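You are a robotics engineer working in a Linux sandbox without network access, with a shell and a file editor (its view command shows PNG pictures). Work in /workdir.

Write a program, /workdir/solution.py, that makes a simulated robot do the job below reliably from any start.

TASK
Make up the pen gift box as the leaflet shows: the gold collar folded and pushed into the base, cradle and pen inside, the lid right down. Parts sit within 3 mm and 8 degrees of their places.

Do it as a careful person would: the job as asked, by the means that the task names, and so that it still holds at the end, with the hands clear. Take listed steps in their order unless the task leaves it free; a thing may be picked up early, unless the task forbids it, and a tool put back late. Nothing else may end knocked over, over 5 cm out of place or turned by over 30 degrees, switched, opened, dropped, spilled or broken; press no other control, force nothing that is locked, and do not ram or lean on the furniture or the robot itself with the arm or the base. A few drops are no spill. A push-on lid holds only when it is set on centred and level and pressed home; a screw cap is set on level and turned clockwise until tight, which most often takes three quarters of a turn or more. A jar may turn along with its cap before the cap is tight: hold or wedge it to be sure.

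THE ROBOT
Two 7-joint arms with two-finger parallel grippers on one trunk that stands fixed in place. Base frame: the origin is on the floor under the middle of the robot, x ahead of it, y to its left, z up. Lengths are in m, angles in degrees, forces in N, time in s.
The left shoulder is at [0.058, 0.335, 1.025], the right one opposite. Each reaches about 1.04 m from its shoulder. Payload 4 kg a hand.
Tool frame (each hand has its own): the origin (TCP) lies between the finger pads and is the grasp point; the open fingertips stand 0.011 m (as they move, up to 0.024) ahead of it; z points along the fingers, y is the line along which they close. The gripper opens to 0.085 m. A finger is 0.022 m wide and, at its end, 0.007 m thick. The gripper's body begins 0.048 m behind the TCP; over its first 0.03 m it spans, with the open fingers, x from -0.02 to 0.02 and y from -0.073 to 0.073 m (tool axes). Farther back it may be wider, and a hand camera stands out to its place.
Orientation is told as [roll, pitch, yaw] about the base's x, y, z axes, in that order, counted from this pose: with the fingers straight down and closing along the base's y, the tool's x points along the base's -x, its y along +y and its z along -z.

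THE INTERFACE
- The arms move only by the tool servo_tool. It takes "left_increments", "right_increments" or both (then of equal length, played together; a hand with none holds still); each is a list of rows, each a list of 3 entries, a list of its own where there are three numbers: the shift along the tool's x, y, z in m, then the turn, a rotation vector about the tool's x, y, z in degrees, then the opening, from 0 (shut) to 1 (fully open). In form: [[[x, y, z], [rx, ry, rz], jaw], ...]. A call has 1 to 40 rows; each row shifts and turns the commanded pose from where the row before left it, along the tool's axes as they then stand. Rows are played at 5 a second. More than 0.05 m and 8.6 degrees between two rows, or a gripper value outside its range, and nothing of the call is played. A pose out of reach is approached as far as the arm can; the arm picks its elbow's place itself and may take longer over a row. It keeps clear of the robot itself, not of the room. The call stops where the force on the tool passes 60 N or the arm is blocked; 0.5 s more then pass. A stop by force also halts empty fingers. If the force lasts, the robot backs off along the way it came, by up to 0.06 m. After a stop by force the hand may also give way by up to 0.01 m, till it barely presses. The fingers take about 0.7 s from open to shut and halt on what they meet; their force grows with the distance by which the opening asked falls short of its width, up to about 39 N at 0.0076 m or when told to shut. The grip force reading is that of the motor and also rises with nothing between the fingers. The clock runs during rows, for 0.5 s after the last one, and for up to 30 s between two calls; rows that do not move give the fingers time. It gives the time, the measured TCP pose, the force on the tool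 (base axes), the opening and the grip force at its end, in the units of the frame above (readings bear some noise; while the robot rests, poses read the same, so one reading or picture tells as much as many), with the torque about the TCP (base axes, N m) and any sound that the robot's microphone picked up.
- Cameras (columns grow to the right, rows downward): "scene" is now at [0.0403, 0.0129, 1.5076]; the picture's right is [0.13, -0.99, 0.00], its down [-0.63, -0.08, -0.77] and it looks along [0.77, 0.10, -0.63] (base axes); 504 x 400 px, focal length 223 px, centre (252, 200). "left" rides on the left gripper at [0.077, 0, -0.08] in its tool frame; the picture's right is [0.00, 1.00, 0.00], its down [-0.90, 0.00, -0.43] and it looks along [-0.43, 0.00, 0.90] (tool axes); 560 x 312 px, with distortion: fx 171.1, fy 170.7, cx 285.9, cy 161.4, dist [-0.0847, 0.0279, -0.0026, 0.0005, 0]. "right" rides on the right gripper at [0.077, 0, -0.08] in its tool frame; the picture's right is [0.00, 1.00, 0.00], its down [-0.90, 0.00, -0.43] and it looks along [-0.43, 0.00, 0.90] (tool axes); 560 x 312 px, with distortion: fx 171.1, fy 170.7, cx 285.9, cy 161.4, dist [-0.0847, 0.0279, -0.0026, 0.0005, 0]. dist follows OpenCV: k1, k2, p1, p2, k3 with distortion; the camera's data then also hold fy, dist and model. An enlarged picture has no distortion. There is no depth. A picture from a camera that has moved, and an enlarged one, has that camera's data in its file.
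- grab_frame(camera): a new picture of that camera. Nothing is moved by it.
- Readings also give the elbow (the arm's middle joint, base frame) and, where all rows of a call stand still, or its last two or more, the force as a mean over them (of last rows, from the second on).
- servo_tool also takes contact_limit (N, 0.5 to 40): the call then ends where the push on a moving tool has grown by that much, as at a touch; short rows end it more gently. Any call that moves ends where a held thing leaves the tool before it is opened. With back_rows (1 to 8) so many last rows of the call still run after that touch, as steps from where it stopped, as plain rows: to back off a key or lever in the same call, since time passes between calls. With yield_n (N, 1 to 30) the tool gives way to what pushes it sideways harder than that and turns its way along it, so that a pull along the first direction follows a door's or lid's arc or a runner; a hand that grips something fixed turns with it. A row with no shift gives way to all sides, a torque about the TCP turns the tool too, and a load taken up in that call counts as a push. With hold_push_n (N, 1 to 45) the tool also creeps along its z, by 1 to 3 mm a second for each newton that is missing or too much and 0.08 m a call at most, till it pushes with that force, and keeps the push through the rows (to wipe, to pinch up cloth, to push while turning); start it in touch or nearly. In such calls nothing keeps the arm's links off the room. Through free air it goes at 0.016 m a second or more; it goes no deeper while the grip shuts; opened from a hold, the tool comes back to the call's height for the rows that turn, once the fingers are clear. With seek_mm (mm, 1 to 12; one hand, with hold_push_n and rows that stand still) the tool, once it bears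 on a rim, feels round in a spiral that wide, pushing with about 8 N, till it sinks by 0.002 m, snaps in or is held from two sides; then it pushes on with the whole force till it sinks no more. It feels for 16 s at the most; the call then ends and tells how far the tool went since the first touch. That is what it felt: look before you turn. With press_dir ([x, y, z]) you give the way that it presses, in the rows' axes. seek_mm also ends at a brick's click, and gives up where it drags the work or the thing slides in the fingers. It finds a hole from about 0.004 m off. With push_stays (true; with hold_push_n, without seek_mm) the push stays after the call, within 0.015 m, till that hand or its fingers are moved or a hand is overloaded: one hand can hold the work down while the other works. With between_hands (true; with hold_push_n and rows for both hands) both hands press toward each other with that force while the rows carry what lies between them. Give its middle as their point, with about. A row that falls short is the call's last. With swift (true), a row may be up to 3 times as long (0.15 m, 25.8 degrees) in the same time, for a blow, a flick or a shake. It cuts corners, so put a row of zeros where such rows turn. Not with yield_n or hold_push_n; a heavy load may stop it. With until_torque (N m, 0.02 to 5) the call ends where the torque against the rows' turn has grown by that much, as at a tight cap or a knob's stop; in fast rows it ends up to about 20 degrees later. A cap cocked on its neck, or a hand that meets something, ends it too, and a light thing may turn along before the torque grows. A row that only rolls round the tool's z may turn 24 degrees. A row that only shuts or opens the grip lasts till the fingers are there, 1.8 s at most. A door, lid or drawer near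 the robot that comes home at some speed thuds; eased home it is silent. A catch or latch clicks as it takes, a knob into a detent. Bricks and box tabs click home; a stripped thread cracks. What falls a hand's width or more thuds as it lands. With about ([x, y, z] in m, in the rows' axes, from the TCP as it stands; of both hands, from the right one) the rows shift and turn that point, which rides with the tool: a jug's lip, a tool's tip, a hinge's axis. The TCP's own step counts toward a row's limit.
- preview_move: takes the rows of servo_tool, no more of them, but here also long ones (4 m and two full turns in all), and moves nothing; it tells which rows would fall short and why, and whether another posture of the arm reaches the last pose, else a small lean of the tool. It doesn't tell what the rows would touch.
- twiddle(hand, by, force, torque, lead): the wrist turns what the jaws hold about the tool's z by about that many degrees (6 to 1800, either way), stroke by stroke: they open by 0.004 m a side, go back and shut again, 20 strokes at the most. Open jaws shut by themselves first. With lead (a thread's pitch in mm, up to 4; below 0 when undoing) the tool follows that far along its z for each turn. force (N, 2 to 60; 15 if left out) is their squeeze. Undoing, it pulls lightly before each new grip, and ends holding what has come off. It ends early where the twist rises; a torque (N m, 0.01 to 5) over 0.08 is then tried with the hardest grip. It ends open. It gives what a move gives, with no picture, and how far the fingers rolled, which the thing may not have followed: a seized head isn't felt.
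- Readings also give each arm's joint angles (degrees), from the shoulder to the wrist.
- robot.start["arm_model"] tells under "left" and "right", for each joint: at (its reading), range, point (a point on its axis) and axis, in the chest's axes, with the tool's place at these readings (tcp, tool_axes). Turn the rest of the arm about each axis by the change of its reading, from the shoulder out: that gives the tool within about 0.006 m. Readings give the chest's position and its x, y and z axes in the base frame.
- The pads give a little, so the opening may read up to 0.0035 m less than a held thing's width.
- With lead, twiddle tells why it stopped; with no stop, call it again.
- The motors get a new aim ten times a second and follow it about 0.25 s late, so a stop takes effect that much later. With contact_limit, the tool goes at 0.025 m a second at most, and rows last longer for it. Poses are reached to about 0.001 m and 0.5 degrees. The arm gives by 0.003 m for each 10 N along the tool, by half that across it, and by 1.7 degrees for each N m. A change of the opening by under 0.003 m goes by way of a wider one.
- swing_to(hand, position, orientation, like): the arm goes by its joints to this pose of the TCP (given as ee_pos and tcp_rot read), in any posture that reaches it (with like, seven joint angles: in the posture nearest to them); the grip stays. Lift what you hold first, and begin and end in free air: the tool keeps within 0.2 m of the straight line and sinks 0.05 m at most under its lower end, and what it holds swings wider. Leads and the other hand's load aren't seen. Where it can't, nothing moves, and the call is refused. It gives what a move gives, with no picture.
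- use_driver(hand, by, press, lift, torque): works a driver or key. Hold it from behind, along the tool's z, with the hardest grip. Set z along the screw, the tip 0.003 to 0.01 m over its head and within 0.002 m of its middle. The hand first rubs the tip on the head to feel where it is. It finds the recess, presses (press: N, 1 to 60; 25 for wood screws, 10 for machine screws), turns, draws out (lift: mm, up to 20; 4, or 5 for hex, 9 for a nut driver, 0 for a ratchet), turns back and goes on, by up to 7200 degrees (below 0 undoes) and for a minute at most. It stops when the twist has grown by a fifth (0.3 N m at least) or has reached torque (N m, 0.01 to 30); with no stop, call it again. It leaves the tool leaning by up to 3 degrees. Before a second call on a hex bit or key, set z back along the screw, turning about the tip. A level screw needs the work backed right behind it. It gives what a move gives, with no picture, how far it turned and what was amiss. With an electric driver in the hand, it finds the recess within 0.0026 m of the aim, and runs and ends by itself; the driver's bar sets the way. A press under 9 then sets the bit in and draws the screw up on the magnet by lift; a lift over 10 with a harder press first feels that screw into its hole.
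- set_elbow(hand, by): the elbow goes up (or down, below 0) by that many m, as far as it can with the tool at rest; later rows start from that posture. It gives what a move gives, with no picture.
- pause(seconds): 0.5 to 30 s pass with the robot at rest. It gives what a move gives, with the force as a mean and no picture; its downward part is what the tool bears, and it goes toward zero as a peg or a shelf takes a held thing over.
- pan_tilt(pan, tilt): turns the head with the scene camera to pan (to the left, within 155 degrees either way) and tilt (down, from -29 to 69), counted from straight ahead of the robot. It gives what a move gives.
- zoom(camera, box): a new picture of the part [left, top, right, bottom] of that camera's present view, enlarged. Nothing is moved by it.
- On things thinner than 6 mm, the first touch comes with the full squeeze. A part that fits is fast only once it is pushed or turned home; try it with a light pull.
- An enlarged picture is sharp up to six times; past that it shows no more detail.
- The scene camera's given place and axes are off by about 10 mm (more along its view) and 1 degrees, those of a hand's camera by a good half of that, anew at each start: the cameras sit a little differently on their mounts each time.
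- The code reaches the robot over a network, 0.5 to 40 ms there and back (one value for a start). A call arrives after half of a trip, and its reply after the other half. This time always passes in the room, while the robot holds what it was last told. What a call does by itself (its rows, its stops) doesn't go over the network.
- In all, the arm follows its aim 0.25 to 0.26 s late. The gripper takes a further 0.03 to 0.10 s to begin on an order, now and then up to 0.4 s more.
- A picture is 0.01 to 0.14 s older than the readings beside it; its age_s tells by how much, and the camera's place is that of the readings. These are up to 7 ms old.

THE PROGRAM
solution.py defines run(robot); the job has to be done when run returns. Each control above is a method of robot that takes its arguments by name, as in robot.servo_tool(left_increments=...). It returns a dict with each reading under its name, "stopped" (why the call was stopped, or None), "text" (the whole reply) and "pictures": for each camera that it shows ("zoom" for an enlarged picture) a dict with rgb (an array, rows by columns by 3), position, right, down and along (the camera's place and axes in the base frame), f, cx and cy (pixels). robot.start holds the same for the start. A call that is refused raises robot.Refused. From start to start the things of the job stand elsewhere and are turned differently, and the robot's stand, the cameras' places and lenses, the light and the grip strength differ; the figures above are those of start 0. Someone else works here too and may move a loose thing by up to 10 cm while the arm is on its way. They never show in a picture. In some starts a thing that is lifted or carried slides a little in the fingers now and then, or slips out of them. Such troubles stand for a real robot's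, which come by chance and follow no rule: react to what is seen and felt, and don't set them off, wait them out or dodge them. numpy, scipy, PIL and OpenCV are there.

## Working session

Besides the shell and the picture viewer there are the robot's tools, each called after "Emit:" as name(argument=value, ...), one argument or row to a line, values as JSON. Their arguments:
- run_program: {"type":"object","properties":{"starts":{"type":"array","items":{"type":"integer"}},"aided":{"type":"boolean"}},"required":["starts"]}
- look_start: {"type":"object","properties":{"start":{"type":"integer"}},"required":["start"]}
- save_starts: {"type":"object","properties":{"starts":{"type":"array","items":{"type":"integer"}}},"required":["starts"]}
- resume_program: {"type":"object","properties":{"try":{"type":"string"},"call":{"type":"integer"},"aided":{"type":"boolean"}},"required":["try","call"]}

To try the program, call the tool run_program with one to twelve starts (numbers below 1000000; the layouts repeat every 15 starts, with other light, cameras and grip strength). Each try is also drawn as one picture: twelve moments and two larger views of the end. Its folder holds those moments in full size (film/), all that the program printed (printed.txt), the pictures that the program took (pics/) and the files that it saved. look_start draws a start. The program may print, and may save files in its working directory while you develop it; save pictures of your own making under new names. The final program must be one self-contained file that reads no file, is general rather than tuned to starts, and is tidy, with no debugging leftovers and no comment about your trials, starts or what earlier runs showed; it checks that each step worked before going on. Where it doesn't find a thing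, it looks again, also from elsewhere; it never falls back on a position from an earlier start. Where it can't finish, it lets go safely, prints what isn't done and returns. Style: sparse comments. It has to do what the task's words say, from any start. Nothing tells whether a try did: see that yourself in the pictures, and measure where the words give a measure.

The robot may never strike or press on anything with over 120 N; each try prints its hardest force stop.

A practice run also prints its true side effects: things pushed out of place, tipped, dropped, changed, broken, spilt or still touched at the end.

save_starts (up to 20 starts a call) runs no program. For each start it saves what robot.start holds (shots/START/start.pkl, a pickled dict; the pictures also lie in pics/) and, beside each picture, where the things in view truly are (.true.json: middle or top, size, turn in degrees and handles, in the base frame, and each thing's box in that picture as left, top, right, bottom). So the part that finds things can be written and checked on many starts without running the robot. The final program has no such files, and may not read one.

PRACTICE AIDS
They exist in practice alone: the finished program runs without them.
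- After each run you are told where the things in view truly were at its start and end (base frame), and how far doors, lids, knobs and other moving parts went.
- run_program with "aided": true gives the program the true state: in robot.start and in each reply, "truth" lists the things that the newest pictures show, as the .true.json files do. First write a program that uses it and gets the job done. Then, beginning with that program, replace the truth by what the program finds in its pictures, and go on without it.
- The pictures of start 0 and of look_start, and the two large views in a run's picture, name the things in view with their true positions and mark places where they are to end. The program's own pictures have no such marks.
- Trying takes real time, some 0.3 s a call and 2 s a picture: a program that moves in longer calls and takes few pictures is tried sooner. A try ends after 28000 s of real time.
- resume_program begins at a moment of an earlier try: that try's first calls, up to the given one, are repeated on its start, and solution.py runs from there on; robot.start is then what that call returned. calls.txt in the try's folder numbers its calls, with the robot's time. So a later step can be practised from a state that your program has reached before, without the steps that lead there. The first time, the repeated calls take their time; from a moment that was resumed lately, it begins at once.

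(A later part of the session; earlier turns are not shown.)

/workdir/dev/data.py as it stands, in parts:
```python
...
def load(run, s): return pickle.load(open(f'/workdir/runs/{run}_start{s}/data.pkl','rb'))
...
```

```bash
cd /workdir; cat dev/src/90_debug.py; cat dev/lib.py dev/build.py dev/sum.py dev/layouts.py; ls runs; ls runs/$(ls runs | tail -1)
```

```text
import pickle, traceback, os
np.set_printoptions(precision=2, suppress=True, linewidth=200)
class DBG:
    T = {}; n = 0; now = {}; log = []; calls = 0; first = {}
    NAMES = {'base': 'pen box base', 'box': 'pen box base', 'collar': 'gold card collar', 'cradle': 'velvet pen cradle', 'pen': 'lacquer pen', 'lid': 'pen box lid', 'rest': 'pen rest'}
    @classmethod
    def begin(c, robot):
        c.T = {}; c.n = 0; c.log = []; c.calls = 0
        c.note(robot.start)
        plain = Rig.call
        def call(rig, tool, **kw):
            r = plain(rig, tool, **kw); c.calls += 1; c.rig = rig
            c.note(r)
            if 'left_joint angles' in r and tool != 'zoom':
                fr = [f.name for f in traceback.extract_stack() if f.name not in ('call', 'play', 'run', 'work', '<module>')][-3:]
                with open('joints.txt', 'a') as f: f.write('%d %s L %s e %s R %s e %s\n' % (c.calls, '>'.join(fr).ljust(40), np.round(r['left_joint angles']).astype(int), np.array(r['left_elbow']), np.round(r['right_joint angles']).astype(int), np.array(r['right_elbow'])))
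            if r['stopped'] and 'as much as was asked' not in r['stopped']: c.say('STOP', r['stopped'][:150])
            for k in r:
                if 'sound' in k or 'heard' in k or 'microph' in k or 'out of reach' in k: c.say('NOTE', k, str(r[k])[:150])
            return r
        Rig.call = call
    @classmethod
    def note(c, r):
        if 'clock' in r: c.now = r
        rig = getattr(c, 'rig', None)
        for o in r.get('truth') or []:
            old = c.T.get(o['name'])
            if old and rig and 'wall' not in o['name']:
                d = np.linalg.norm(np.subtract(o['centre'], old['centre']))
                near = min(np.linalg.norm(a.pos-o['centre']) for a in rig.arms)
                if d > 0.008 and min(near, min(np.linalg.norm(a.pos-old['centre']) for a in rig.arms)) > 0.0 and (abs(o['centre'][2]-old['centre'][2]) < 0.004 and o['centre'][2] < 0.78): c.say('MOVED', o['name'], old['centre'], '->', o['centre'], 'yaw', o.get('yaw'), 'tilt', o.get('tilt'), 'hand %.2f' % near)
            c.T[o['name']] = o
    @classmethod
    def say(c, *a):
        with open('log.txt', 'a') as f: print('[%d %.0fs]' % (c.calls, c.now.get('clock', 0)), *[round(float(x), 4) if isinstance(x, float) else x for x in a], file=f)
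    @classmethod
    def where(c, *names):
        return ' '.join('%s%s y%s t%s' % (n, o['centre'], o.get('yaw'), o.get('tilt')) for n in names for o in [c.T.get(c.NAMES[n])] if o)
    @classmethod
    def step(c, name): c.say('=====', name)
    @classmethod
    def trace(c):
        import sys
        c.say('SETBACK', sys.exc_info()[1], 'at', ' > '.join('%s:%d' % (f.name, f.lineno) for f in traceback.extract_tb(sys.exc_info()[2])))
    @classmethod
    def fit(c, name, views, thing):
        key = name.split()[0]; o = c.T.get(c.NAMES.get(key)); txt = ''
        scene = views[-1].camera.name == 'scene'
        if o:
            h = 0.00075 if key == 'collar' else o['size'][2]/2
            e = (thing.at([0, 0, h])-o['centre'])*1e3
            txt = 'err %s yaw %.1f' % (e.round(1), wrap(thing.yaw-o['yaw'], 180))
            if key == 'collar': txt += ' walls %s' % {k.split()[3][0]: round(v['now']) for k, v in c.T.items() if 'wall' in k}
            if scene and np.hypot(*e[:2]) > 25 and thing.match < 0.52: return
        if scene and thing.match < 0.3: return
        c.n += 1
        c.say('#%d' % c.n, name, views[-1].camera.name, thing.p*1e3, 'tilt', np.degrees(thing.R[2, :2]), thing.form.round() if len(thing.form) else '', 'm', np.array(thing.matches) if thing.match else 0, txt)
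        if scene: return
        for j, v in enumerate(views):
            im = cv2.resize(v.rgb.astype(np.uint8), None, fx=1.5, fy=1.5, interpolation=cv2.INTER_CUBIC)
            P = lambda uv: tuple(int(x) for x in ((np.array(uv)+0.5)*1.5-0.5)*16)
            for _, pts in v.in_the_way:
                h = cv2.convexHull(np.clip(v.project(pts), -2000, 2000).astype('f4'))[:, 0]
                cv2.polylines(im, [np.array([P(x) for x in h])], True, (0, 120, 255), 1, cv2.LINE_AA, 4)
            for r, g in zip(thing.dbg[0][j], thing.dbg[1][j]):
                cv2.circle(im, P(r[6:]), 14, (0, 255, 0) if abs(g) < 0.6 else (0, 255, 255) if abs(g) < 1.3 else (255, 0, 255), -1, cv2.LINE_AA, 4)
            cv2.imwrite('fit%03d_%d.jpg' % (c.n, j), im[..., ::-1], [1, 88])
        c.log.append(dict(n=c.n, name=name, truth=dict(c.T), thing=(thing.shape.__name__, thing.p, thing.R, thing.form),
            views=[dict(cam=(v.camera.name, v.camera.white, v.camera.offset.copy()), way=v.in_the_way, png=cv2.imencode('.png', v.rgb.astype(np.uint8))[1],
                        pic=dict(position=v.origin, right=v.axes[:, 0], down=v.axes[:, 1], along=v.axes[:, 2], f=v.f, cx=v.centre[0]+0.5, cy=v.centre[1]+0.5)) for v in views]))
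    @classmethod
    def end(c):
        pickle.dump(c.log, open('fits.pkl', 'wb'))
        c.say('end')
import glob, numpy as np
from dev.data import *
for f in sorted(glob.glob('/workdir/dev/src/[1-8]*.py')): exec(compile(open(f).read(), f, 'exec'))
np.set_printoptions(precision=2, suppress=True, linewidth=200)
def axes_of(now, n): return Rotation.from_euler('xyz', now[n+'_tcp_rot'], degrees=True).as_matrix() @ np.diag([-1.0, 1.0, -1.0])
def mkview(d, cams):
    way = []
    for n in ('left', 'right'):
        way += Thing(gripper_shape, d['now'][n+'_ee_pos'], axes_of(d['now'], n), [d['now'][n+'_width']]).parts()
    return View(cams[d['cam']], d['pic'], way)
def draw(view, things=(), k=None, scale=2, occl=False):
    im = cv2.resize(view.rgb.astype(np.uint8), None, fx=scale, fy=scale, interpolation=cv2.INTER_CUBIC)
    def P(uv): return tuple(int(x) for x in ((np.array(uv)+0.5)*scale-0.5)*16)
    if occl:
        for _, pts in view.in_the_way:
            h = cv2.convexHull(np.clip(view.project(pts), -2000, 2000).astype('f4'))[:, 0]
            cv2.polylines(im, [np.array([P(x) for x in h])], True, (0, 120, 255), 1, cv2.LINE_AA, 4)
    for t in things:
        m = outline(view, t.parts(), 0.0); parts = t.parts()
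        for r in m:
            g = borders(view, parts[int(r[5])][0], r[None, 6:], r[None, 3:5], 3)[0]
            cv2.circle(im, P(r[6:]), 14, (0, 255, 0) if abs(g) < 0.6 else (0, 255, 255) if abs(g) < 1.3 else (255, 0, 255), -1, cv2.LINE_AA, 4)
    return im
def true_thing(T, name, shape, form=()):
    o = T[name]; h = {'collar': 0.00075}.get(name.split()[-1], o['size'][2]/2)
    return Thing(shape, np.array(o['centre'])-Z*h, spin(o['yaw']*Z), form)
import pickle
def replay(run, n):
    f = next(x for x in pickle.load(open(glob.glob(f'/workdir/runs/{run}*/fits.pkl')[0], 'rb')) if x['n'] == n)
    views = []
    for v in f['views']:
        c = Camera(v['cam'][0]); c.white, c.offset = v['cam'][1:]
        views.append(View(c, dict(v['pic'], rgb=cv2.imdecode(v['png'], 1)), v['way']))
    s, p, R, form = f['thing']
    return views, Thing(globals()[s], p, R, form), f['truth']
def maps(view, names=('black', 'green', 'gold')):
    return (np.dstack([view.maps[n] for n in names])*255).astype(np.uint8)
import glob, sys, re
final = 'final' in sys.argv
files = sorted(glob.glob('/workdir/dev/src/[1-8]*.py')) + ([] if final else ['/workdir/dev/src/90_debug.py'])
s = ''.join(open(f).read() for f in files)
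if final: s = ''.join(l for l in s.splitlines(True) if '#DBG' not in l)
for extra in sys.argv[1:]:
    if extra.endswith('.py'): s += '\n' + open(extra).read()
open('/workdir/solution.py', 'w').write(s.rstrip('\n') + '\n')
compile(s, 'solution.py', 'exec'); print(len(s.splitlines()), 'lines')
import sys, glob, re
pat = sys.argv[2] if len(sys.argv) > 2 else 'SETBACK|MOVED|STOP|NOTE|DONE lid'
for d in sorted(glob.glob(f'/workdir/runs/{sys.argv[1]}*'), key=lambda d: (d.split('_start')[0], int(d.split('start')[1]))):
    print('--', d.split('/')[-1])
    try: L = [l for l in open(d+'/log.txt') if re.search(pat, l)]
    except OSError: continue
    for l in L[:int(sys.argv[3]) if len(sys.argv) > 3 else 12]: print('  ', l.rstrip()[:200])
import json, glob, pickle, numpy as np, cv2
def truth(s):
    T={}
    for f in sorted(glob.glob(f'shots/{s}/pics/*.true.json')):
        for o in json.load(open(f))['things']: T[o['name']]=o
    return T
ims=[]
for s in range(15):
    st=pickle.load(open(f'shots/{s}/start.pkl','rb'))
    T=truth(s)
    S=450.; W,H=int(1.1*S),int(0.6*S)
    def px(p): return (int((0.55-p[1])*S),int((1.02-p[0])*S))
    pic=st['pictures']['scene']
    yy,xx=np.mgrid[0:H,0:W]
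    P=np.stack([1.02-yy/S,0.55-xx/S,np.full(xx.shape,0.74)],-1)-np.array(pic['position'])
    d=P@np.array(pic['along'])
    u=pic['cx']+pic['f']*(P@np.array(pic['right']))/d; v=pic['cy']+pic['f']*(P@np.array(pic['down']))/d
    im=cv2.remap(np.ascontiguousarray(pic['rgb'][...,::-1]),u.astype('f4'),v.astype('f4'),cv2.INTER_LINEAR)
    for n,o in T.items():
        if 'wall' in n: continue
        a,b=o['size'][:2]
        if 'collar' in n: a,b=0.23,0.116
        c=np.array(o['centre'][:2]); t=np.radians(o['yaw']); u=np.array([np.cos(t),np.sin(t)]); v=np.array([-u[1],u[0]])
        cv2.polylines(im,[np.array([px(c+i*a/2*u+j*b/2*v) for i,j in[(1,1),(1,-1),(-1,-1),(-1,1)]])],True,{'base':(0,255,0),'collar':(0,255,255),'cradle':(255,0,255),'pen':(0,0,255),'lid':(255,255,0),'rest':(0,128,255)}[n.split()[-1]],1)
    for x in (0.5,0.7): cv2.line(im,px((x,0.55)),px((x,-0.55)),(255,0,0),1)
    cv2.line(im,px((0.4,0)),px((1.1,0)),(255,0,0),1)
    cv2.putText(im,str(s),(5,20),0,0.7,(0,255,255),2)
    ims.append(im)
cv2.imwrite('/tmp/t.png',np.vstack([np.hstack(ims[i:i+3]) for i in range(0,15,3)]))
002_start0
003_start0
004_start0
005_start0
006_start0
007_start0
008_start1
009_start1
010_start1
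011_start1
012_start0
012_start12
012_start2
012_start3
012_start5
012_start6
012_start7
012_start9
013_start1
014_start1
015_start1
016_start1
017_start1
018_start1
019_start1
020_start1
021_start0
021_start1
021_start2
021_start3
calls.txt
film
film.png
fit001_0.jpg
fit008_0.jpg
fit009_0.jpg
fit009_1.jpg
fit010_0.jpg
fit011_0.jpg
fit012_0.jpg
fit013_0.jpg
fit014_0.jpg
fit015_0.jpg
fit016_0.jpg
fit017_0.jpg
fit018_0.jpg
fit019_0.jpg
fit020_0.jpg
fit021_0.jpg
fit022_0.jpg
fit022_1.jpg
fit023_0.jpg
fit024_0.jpg
fit025_0.jpg
fit032_0.jpg
fit033_0.jpg
fit033_1.jpg
fit034_0.jpg
fit035_0.jpg
fit036_0.jpg
fit036_1.jpg
fit037_0.jpg
fit038_0.jpg
fit039_0.jpg
fit040_0.jpg
fit040_1.jpg
fit041_0.jpg
fit042_0.jpg
fit043_0.jpg
fit044_0.jpg
fit045_0.jpg
fit045_1.jpg
fit046_0.jpg
fit047_0.jpg
fit048_0.jpg
fit049_0.jpg
fit050_0.jpg
fit050_1.jpg
fit051_0.jpg
fits.pkl
joints.txt
log.txt
pics
printed.txt
solution.py
```

View /workdir/start0/pics/000_scene.png

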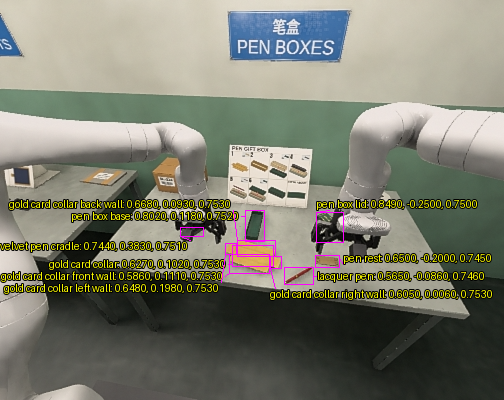

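```bash
cd /workdir; python3 dev/layouts.py; cat runs/021_start1/log.txt | cut -c1-220; cat runs/021_start1/printed.txt | head -20
```

```text
[0 0s] ===== cameras
[38 61s] #1 collar left [657.85 160.63 752.01] tilt [ 0. -0.] [-0. -0.  0. -0.] m [0.99 0.99 0.98 1.   1.   1.   1.   1.   1.   0.99] err [-0.2  0.6 -0.2] yaw 0.2 walls {'l': 0, 'f': 0, 'b': 0, 'r': 0}
[38 61s] table 0.74 [ 8.13 -2.46  5.59 -0.24  0.35 -0.79] [ 3.24  2.06  9.47  0.02 -0.3   0.31]
[38 61s] DONE cameras base[0.817, 0.106, 0.752] y122.0 t0 collar[0.658, 0.16, 0.753] y-80.0 t0 cradle[0.771, 0.315, 0.751] y-175.0 t0 pen[0.764, -0.237, 0.746] y-12.0 t0 lid[0.715, -0.032, 0.75] y177.0 t0
[38 61s] ===== collar
[40 64s] #2 collar scene [654.94 159.4  755.38] tilt [ 0.02 -0.13] [-0.  1.  0.  0.] m [0.96] err [-3.1 -0.6  3.1] yaw -0.2 walls {'l': 0, 'f': 0, 'b': 0, 'r': 0}
[40 64s] #3 base scene [821.47 104.29 740.  ] tilt [-0.  0.]  m [1.] err [ 4.5 -1.7  0. ] yaw 0.1
[40 64s] #4 lid scene [713.23 -35.45 740.01] tilt [-0. -0.]  m [0.88] err [-1.8 -3.4  0. ] yaw 0.1
[40 64s] #5 cradle scene [773.2  317.45 740.02] tilt [0. 0.]  m [0.9] err [2.2 2.5 0. ] yaw -0.1
[40 64s] #6 pen scene [ 763.32 -243.97  740.16] tilt [-0.13 -0.  ]  m [0.92] err [-0.7 -7.   0.2] yaw -0.9
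[40 64s] #7 rest scene [ 646.68 -206.17  740.01] tilt [-0. -0.]  m [0.97] err [-3.3 -6.2  0. ] yaw -0.6
[40 64s] spot base [ 0.57 -0.09  0.74] 90.0 score 0.0192
[43 70s] #8 base left [816.8  105.7  739.96] tilt [ 0. -0.]  m [0.99] err [-0.2 -0.3 -0. ] yaw 0.1
[46 73s] #9 base left [816.82 105.79 739.93] tilt [0. 0.]  m [0.99 1.  ] err [-0.2 -0.2 -0.1] yaw 0.0
[51 79s] grasp left width 0.058 force 26.4 [0.  0.7 0.5] [0.95 0.53 1.28]
[55 84s] #10 base held left [573.4  -89.15 795.44] tilt [-0.02  0.3 ]  m [0.93] err [-0.5 -0.1 -0.6] yaw 0.2
[63 93s] #11 base left [574.7  -89.55 739.88] tilt [-0.  0.]  m [0.99] err [-0.3  0.5 -0.1] yaw 0.1
[67 102s] #12 collar left [657.85 160.31 752.09] tilt [-0.01 -0.1 ] [-0.  0.  0.  0.] m [1.] err [-0.1  0.3 -0.2] yaw 0.1 walls {'l': 0, 'f': 0, 'b': 0, 'r': 0}
[70 104s] #13 collar left [657.99 160.55 751.95] tilt [ 0.   -0.06] [-0.  0. -0.  0.] m [1.] err [-0.   0.5 -0.3] yaw 0.1 walls {'l': 0, 'f': 0, 'b': 0, 'r': 0}
[76 111s] grasp left width 0.0472 force 27.0 [0.4 0.1 0.5] [ 0.14 -0.24  0.55]
[81 119s] #14 collar held left [600.19  -3.   879.39] tilt [ 3.72 -0.01] [ 0. -1. -4.  0.] m [0.96] err [ 0.2 -0.1  0.1] yaw 0.5 walls {'l': -4, 'f': 0, 'b': 0, 'r': 0}
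[85 122s] #15 collar held left [600.2    1.31 883.01] tilt [ 0.06 -0.2 ] [ 0.  0. -4.  0.] m [0.96] err [ 0.2  0.3 -0.2] yaw 0.1 walls {'l': -4, 'f': 0, 'b': 0, 'r': 0}
[91 129s] pinch right 0.0015 [0.4 0.3 0. ] [ 0.1 -0.5  0. ]
[96 138s] #16 collar held left [599.34   1.16 883.5 ] tilt [-0.43 -0.33] [54.  1. -3.  0.] m [0.97] err [-0.7  0.2  0.3] yaw -0.3 walls {'l': -3, 'f': 53, 'b': 0, 'r': -1}
[97 138s] #17 collar held left [599.39   1.05 883.66] tilt [-0.46 -0.3 ] [54.  1. -3.  0.] m [0.96] err [-0.6  0.1  0.4] yaw -0.3 walls {'l': -3, 'f': 53, 'b': 0, 'r': -1}
[102 147s] pinch right 0.0014 [-0.4 -0.5 -0.4] [ 0.5 -0.3  0. ]
[107 156s] #18 collar held left [600.24   0.86 883.96] tilt [-0.68  0.17] [54. 54. -2.  0.] m [0.96] err [ 0.2 -0.1  0.7] yaw 0.2 walls {'l': -3, 'f': 53, 'b': 53, 'r': -1}
[108 156s] #19 collar held left [600.24   0.9  883.93] tilt [-0.68  0.17] [54. 53. -2.  0.] m [0.96] err [ 0.2 -0.1  0.7] yaw 0.2 walls {'l': -3, 'f': 53, 'b': 53, 'r': -1}
[114 165s] pinch right 0.0015 [ 0.1 -1.6  0.5] [-0.7  1.4 -0.6]
[118 168s] #20 collar held left [599.33   1.09 878.52] tilt [-4.94 -0.13] [53. 53. -1.  4.] m [1.] err [-0.7  0.2  0.3] yaw 0.0 walls {'l': -1, 'f': 53, 'b': 53, 'r': -4}
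[121 176s] NOTE left hand out of reach, approached as far as the arm can row 1
[125 182s] pinch left 0.0016 [ 0.2 -0.2  0.2] [ 0.3 -0.3 -0.3]
[128 194s] swept [-1.8  2.2  0. ] [ 1.3 -1.2 -0.5]
[132 197s] #21 collar held right [574.97 -87.6  824.17] tilt [0.44 0.44] [54. 52. 61. 60.] m [0.97 0.53] err [-0.   0.4 -0.1] yaw 0.1 walls {'l': 60, 'f': 53, 'b': 53, 'r': 60}
[133 197s] #22 base left [574.93 -89.26 739.73] tilt [0. 0.]  m [0.99] err [-0.1  0.7 -0.3] yaw 0.1
[143 219s] #23 collar held right [574.25 -89.34 761.61] tilt [-0.    0.85] [50. 53. 58. 56.] m [0.99] err [-0.7  0.7 -0.6] yaw -0.0 walls {'l': 56, 'f': 53, 'b': 53, 'r': 56}
[146 226s] pressed 0.0008 [-1.   0.2  5.1] 0.0759 [0.27 0.26 0.8 ] [-0.1  -0.2   0.48] base[0.576, -0.089, 0.752] y90.0 t0
[147 227s] lifted [-0.4  0.4  0.1] 0.0756 [-0.53  0.06 11.2 ] base[0.575, -0.089, 0.752] y90.0 t0
[150 229s] #24 box right [575.4  -89.58 739.43] tilt [-0.  0.] [89. 88. 89. 89.] m [0.8] err [ 0.4 -0.6 -0.6] yaw 0.1
[150 229s] DONE collar base[0.575, -0.089, 0.752] y90.0 t0 collar[0.575, -0.09, 0.744] y-90.0 t0 cradle[0.771, 0.315, 0.751] y-175.0 t0 pen[0.764, -0.237, 0.746] y-12.0 t0 lid[0.715, -0.032, 0.75] y177.0 t0
[150 229s] ===== cradle
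[154 236s] #25 box scene [571.08 -92.02 739.99] tilt [ 0. -0.] [88. 88. 88. 88.] m [0.74] err [-3.9 -3.  -0. ] yaw -0.9
[154 236s] #26 rest scene [ 646.77 -206.24  740.01] tilt [-0. -0.]  m [1.] err [-3.2 -6.2  0. ] yaw -0.6
[154 236s] #27 pen scene [ 763.31 -243.97  740.16] tilt [-0.14 -0.  ]  m [0.92] err [-0.7 -7.   0.2] yaw -0.9
[154 236s] #28 lid scene [715.97 -35.65 740.01] tilt [-0. -0.]  m [0.85] err [ 1.  -3.6  0. ] yaw 0.2
[154 236s] #29 cradle scene [773.3  317.5  740.02] tilt [0. 0.]  m [0.88] err [2.3 2.5 0. ] yaw -0.1
[157 241s] #30 cradle left [770.51 315.52 740.01] tilt [0. 0.]  m [0.98] err [-0.5  0.5  0. ] yaw 0.2
[160 244s] #31 cradle left [770.46 315.43 739.95] tilt [-0.  0.]  m [0.98 0.96] err [-0.5  0.4 -0.1] yaw 0.2
[165 250s] grasp left width 0.0181 force 27.6 [-0.6  0.3  0.7] [ 0.56 -0.22 -0.41]
[169 256s] #32 cradle held left [638.54 -92.33 801.16] tilt [-0.2   0.27]  m [0.72] err [-0.5 -0.4  0.2] yaw 0.2
[170 256s] #33 box left [575.65 -88.2  739.83] tilt [0. 0.] [90. 88. 88. 88.] m [0.89] err [ 0.7  0.8 -0.2] yaw -0.0
[173 260s] #34 box left [575.1  -88.27 739.58] tilt [ 0. -0.] [91. 89. 88. 88.] m [0.95 0.74] err [ 0.1  0.7 -0.4] yaw 0.1
[176 262s] #35 cradle held left [576.64 -89.76 792.2 ] tilt [5.16 0.12]  m [0.93] err [-0.4  0.2  1.2] yaw 0.1
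[179 265s] #36 cradle held left [576.73 -89.07 792.67] tilt [-0.44  0.16]  m [0.85] err [-0.3 -0.2  0.7] yaw 0.2
[182 270s] cradle down [ 0.86 -1.12  0.71] [-1.   0.3  0.2]
[185 274s] DONE cradle base[0.577, -0.09, 0.752] y90.0 t0 collar[0.577, -0.09, 0.744] y-90.0 t0 cradle[0.577, -0.09, 0.755] y90.0 t0 pen[0.764, -0.237, 0.746] y-12.0 t0 lid[0.715, -0.032, 0.75] y177.0 t0
[185 274s] ===== pen
[189 280s] #37 box scene [572.5  -93.33 739.99] tilt [ 0. -0.] [88. 88. 88. 88.] m [0.78] err [-4.5 -3.3 -0. ] yaw -0.9
[189 280s] #38 rest scene [ 646.83 -206.17  740.01] tilt [-0. -0.]  m [0.97] err [-3.2 -6.2  0. ] yaw -0.6
[189 280s] #39 lid scene [717.67 -35.65 740.01] tilt [-0.  0.]  m [0.85] err [ 2.7 -3.7  0. ] yaw 0.1
[189 280s] #40 pen scene [ 763.36 -243.98  740.17] tilt [-0.14 -0.  ]  m [0.92] err [-0.7 -7.   0.2] yaw -0.9
[192 286s] #41 pen right [ 763.2  -236.23  740.69] tilt [-0.05 -0.  ]  m [0.97] err [-0.8  0.8  0.7] yaw -0.2
[195 288s] #42 pen right [ 763.33 -236.2   740.12] tilt [-1.05 -0.  ]  m [0.98 0.98] err [-0.8  0.8  0.1] yaw -0.4
[202 296s] grasp right width 0.0118 force 25.8 [ 0.4 -0.1  0.2] [ 0.2  -0.35  1.74]
[206 302s] #43 pen held right [622.13 -93.2  801.97] tilt [-0.36  0.1 ]  m [0.97] err [ 0.1 -1.2 -0. ] yaw -0.2
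[207 302s] #44 box right [577.41 -91.82 739.83] tilt [-0.  0.] [90. 88. 88. 88.] m [0.91] err [ 0.4 -1.8 -0.2] yaw 0.2
[210 305s] #45 box right [577.11 -91.54 739.62] tilt [-0.  0.] [90. 90. 89. 88.] m [0.94 0.95] err [ 0.1 -1.5 -0.4] yaw -0.0
[213 307s] #46 pen held right [578.41 -90.17 794.77] tilt [-3.48  0.09]  m [0.9] err [ 0.4 -1.5  3.8] yaw -0.6
[216 310s] #47 pen held right [577.98 -90.59 792.81] tilt [-0.87  0.09]  m [0.91] err [-0.  -1.7  4.8] yaw -0.2
[219 312s] #48 pen held right [578.95 -89.46 791.2 ] tilt [0.34 0.1 ]  m [0.95] err [-0.1 -1.4  4.2] yaw -0.3
[229 322s] pen down [ 0.89 -0.31  6.47] [ 0.2 -0.7  0.3]
[232 326s] DONE pen base[0.578, -0.089, 0.752] y90.0 t0 collar[0.578, -0.089, 0.744] y-90.0 t0 cradle[0.578, -0.088, 0.755] y90.0 t0 pen[0.578, -0.09, 0.768] y90.0 t2 lid[0.715, -0.032, 0.75] y177.0 t0
[232 326s] ===== lid
[235 330s] #49 box scene [573.29 -91.54 740.  ] tilt [ 0. -0.] [88. 88. 88. 88.] m [0.76] err [-4.7 -2.5 -0. ] yaw -1.2
[235 330s] #50 rest scene [ 646.82 -205.55  740.01] tilt [-0. -0.]  m [0.88] err [-3.2 -5.6  0. ] yaw -1.0
[235 330s] #51 lid scene [718.32 -35.69 740.01] tilt [-0. -0.]  m [0.83] err [ 3.3 -3.7  0. ] yaw 0.1
[238 337s] #52 lid left [715.49 -31.6  739.85] tilt [ 0. -0.]  m [0.99] err [ 0.5  0.4 -0.1] yaw 0.3
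[241 339s] #53 lid left [715.24 -31.88 739.52] tilt [0. 0.]  m [1.  0.9] err [ 0.2  0.1 -0.5] yaw 0.4
[246 346s] grasp left width 0.0578 force 23.8 [0.3 0.  0.9] [ 1.67 -0.78  0.77]
[250 352s] #54 lid held left [644.55 -94.18 802.42] tilt [-0.25 -0.16]  m [0.99] err [-0.4 -0.2 -0.6] yaw 0.1
[251 352s] #55 box left [579.06 -87.58 739.99] tilt [-0. -0.] [88. 88. 88. 88.] m [0.93] err [ 1.1  1.4 -0. ] yaw -0.2
[254 355s] #56 box left [577.87 -87.62 739.48] tilt [0. 0.] [90. 90. 88. 88.] m [0.95 0.82] err [-0.1  1.4 -0.5] yaw -0.2
[257 357s] #57 lid held left [578.86 -89.67 791.  ] tilt [-0.25 -0.04]  m [1.] err [-0.1  0.3 -1. ] yaw 0.0
[261 362s] lid touch [-0.29 -0.9  10.72] [ 0.3 -0.8 -0.2] [-0.04  0.03 -0.04]
[264 366s] lid touch [ 0.01 -0.9  10.12] [-0.2  0.5 -1.5] [0.01 0.01 0.  ]
[269 372s] lid touch [ 0.81 -0.2  -0.28] [-0.8  0.6 -0.1] [-0.13 -0.04 -0.01]
[270 374s] lid push [ 1.21 -0.3  -0.68] [-1.9  1.9 16.4] [-0.01  0.15 -0.02]
[273 378s] DONE lid base[0.579, -0.088, 0.752] y90.0 t0 collar[0.579, -0.088, 0.744] y-90.0 t0 cradle[0.579, -0.087, 0.755] y90.0 t0 pen[0.579, -0.09, 0.768] y90.0 t2 lid[0.579, -0.088, 0.774] y90.0 t0
[275 383s] end
```

View /tmp/t.png

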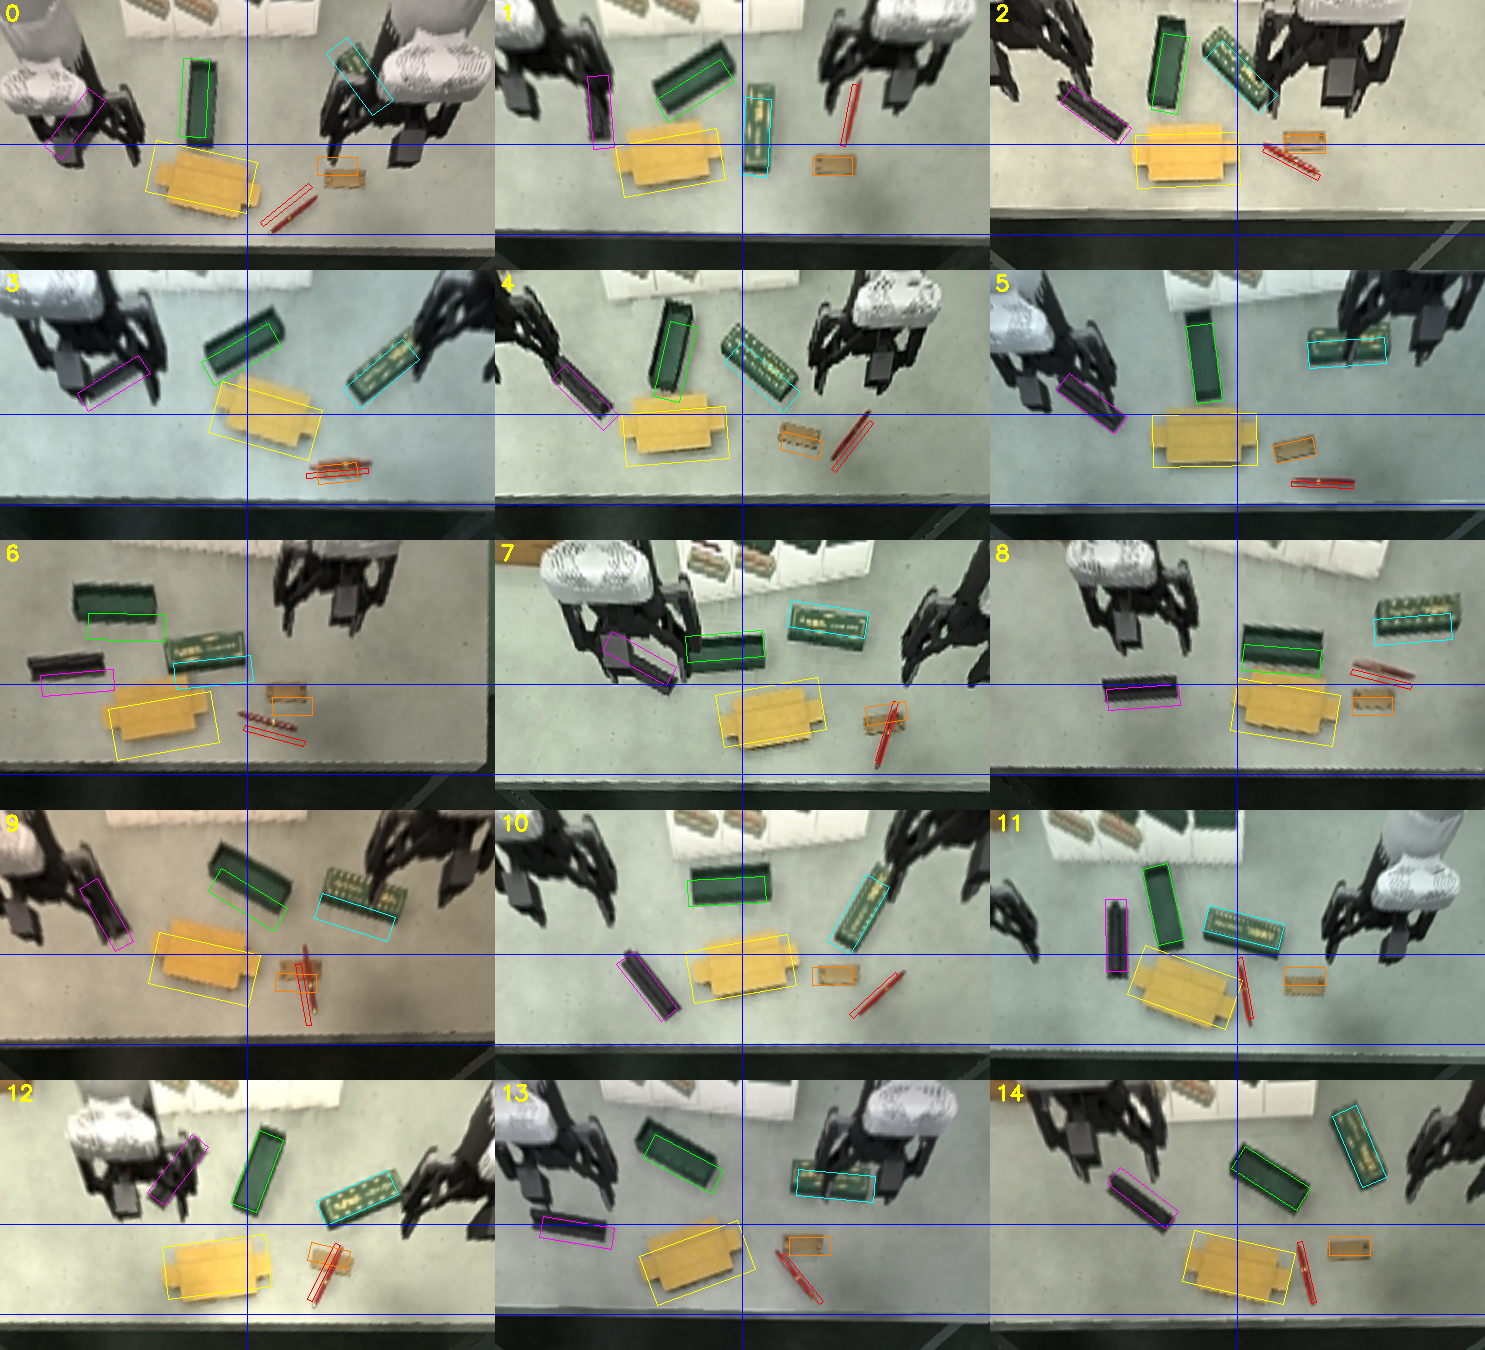

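```bash
cd /workdir; python3 - <<'E'
import json,glob
for s in range(15):
    T={}
    for f in sorted(glob.glob(f'shots/{s}/pics/*.true.json')):
        for o in json.load(open(f))['things']: T[o['name']]=o
    print(s, *[(k.split()[-1], T[k]['centre'], T[k].get('yaw'), T[k].get('tilt')) for k in ('lacquer pen','pen rest','pen box base') if k in T])
print(T['lacquer pen']); print(T['pen rest']); print(list(T))
E
cat dev/data.py; ls runs/002_start0/pics | head; ls pics | head -30
```

```text
0 ('pen', [0.565, -0.086, 0.746], 129.0, 0) ('rest', [0.65, -0.2, 0.745], -90.0, 0) ('base', [0.802, 0.118, 0.752], 177.0, 0)
1 ('pen', [0.764, -0.237, 0.746], -12.0, 0) ('rest', [0.65, -0.2, 0.745], -90.0, 0) ('base', [0.817, 0.106, 0.752], 122.0, 0)
2 ('pen', [0.657, -0.12, 0.746], -118.0, 0) ('rest', [0.7, -0.15, 0.745], -90.0, 0) ('base', [0.856, 0.149, 0.752], 171.0, 0)
3 ('pen', [0.568, -0.2, 0.751], -85.0, 0) ('rest', [0.568, -0.2, 0.745], -85.0, 0) ('base', [0.832, 0.013, 0.752], 120.0, 0)
4 ('pen', [0.628, -0.245, 0.746], -38.0, 84) ('rest', [0.63, -0.132, 0.745], -104.0, 0) ('base', [0.816, 0.15, 0.752], -13.0, 0)
5 ('pen', [0.542, -0.189, 0.746], 88.0, 170) ('rest', [0.618, -0.127, 0.745], -78.0, 0) ('base', [0.812, 0.073, 0.752], -173.0, 0)
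6 ('pen', [0.584, -0.06, 0.746], -105.0, 0) ('rest', [0.65, -0.1, 0.745], -90.0, 0) ('base', [0.826, 0.268, 0.752], -91.0, 0)
7 ('pen', [0.594, -0.321, 0.749], -17.0, 126) ('rest', [0.634, -0.32, 0.745], -82.0, 0) ('base', [0.783, 0.039, 0.752], -86.0, 0)
8 ('pen', [0.71, -0.32, 0.746], 76.0, 0) ('rest', [0.65, -0.3, 0.745], -90.0, 0) ('base', [0.752, -0.098, 0.752], -95.0, 0)
9 ('pen', [0.609, -0.125, 0.75], -170.0, 13) ('rest', [0.635, -0.108, 0.745], -91.0, 0) ('base', [0.82, -0.001, 0.752], 59.0, 0)
10 ('pen', [0.608, -0.293, 0.746], -47.0, 0) ('rest', [0.65, -0.2, 0.745], -90.0, 0) ('base', [0.839, 0.035, 0.752], 93.0, 0)
11 ('pen', [0.623, -0.018, 0.746], 10.0, 0) ('rest', [0.65, -0.15, 0.745], -90.0, 0) ('base', [0.81, 0.165, 0.752], 12.0, 0)
12 ('pen', [0.592, -0.17, 0.749], 154.0, 13) ('rest', [0.629, -0.181, 0.745], -102.0, 0) ('base', [0.816, -0.023, 0.752], 159.0, 0)
13 ('pen', [0.578, -0.132, 0.746], -141.0, 0) ('rest', [0.65, -0.15, 0.745], -90.0, 0) ('base', [0.833, 0.131, 0.752], -118.0, 0)
14 ('pen', [0.592, -0.154, 0.746], 13.0, 0) ('rest', [0.65, -0.25, 0.745], -90.0, 0) ('base', [0.801, -0.074, 0.752], 57.0, 0)
{'name': 'lacquer pen', 'centre': [0.592, -0.154, 0.746], 'size': [0.138, 0.012, 0.012], 'yaw': 13.0, 'tilt': 0, 'foot_top_z': [0.74, 0.752], 'box': [286, 206, 297, 230]}
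{'name': 'pen rest', 'centre': [0.65, -0.25, 0.745], 'size': [0.09, 0.04, 0.01], 'yaw': -90.0, 'tilt': 0, 'foot_top_z': [0.74, 0.749], 'box': [300, 206, 320, 213]}
['pen box base', 'gold card collar', 'velvet pen cradle', 'lacquer pen', 'pen box lid', 'pen rest', 'gold card collar left wall', 'gold card collar right wall', 'gold card collar front wall', 'gold card collar back wall']
import pickle, glob, numpy as np, cv2
def load(run, s): return pickle.load(open(f'/workdir/runs/{run}_start{s}/data.pkl','rb'))
def sheet(ims, cols, out='/tmp/t.png', scale=1.0, labels=None):
    ims=[cv2.resize(np.ascontiguousarray(i[...,::-1]),None,fx=scale,fy=scale,interpolation=cv2.INTER_AREA if scale<1 else cv2.INTER_CUBIC) for i in ims]
    h=max(i.shape[0] for i in ims); w=max(i.shape[1] for i in ims)
    rows=(len(ims)+cols-1)//cols; S=np.zeros((h*rows,w*cols,3),np.uint8)
    for k,i in enumerate(ims):
        if labels: cv2.putText(i,str(labels[k]),(3,14),0,0.5,(0,255,255),1)
        S[k//cols*h:k//cols*h+i.shape[0],k%cols*w:k%cols*w+i.shape[1]]=i
    cv2.imwrite(out,S)
000_left.json
000_left.png
000_right.json
000_right.png
000_scene.json
000_scene.png
001_zoom.json
001_zoom.png
002_zoom.json
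002_zoom.png
```

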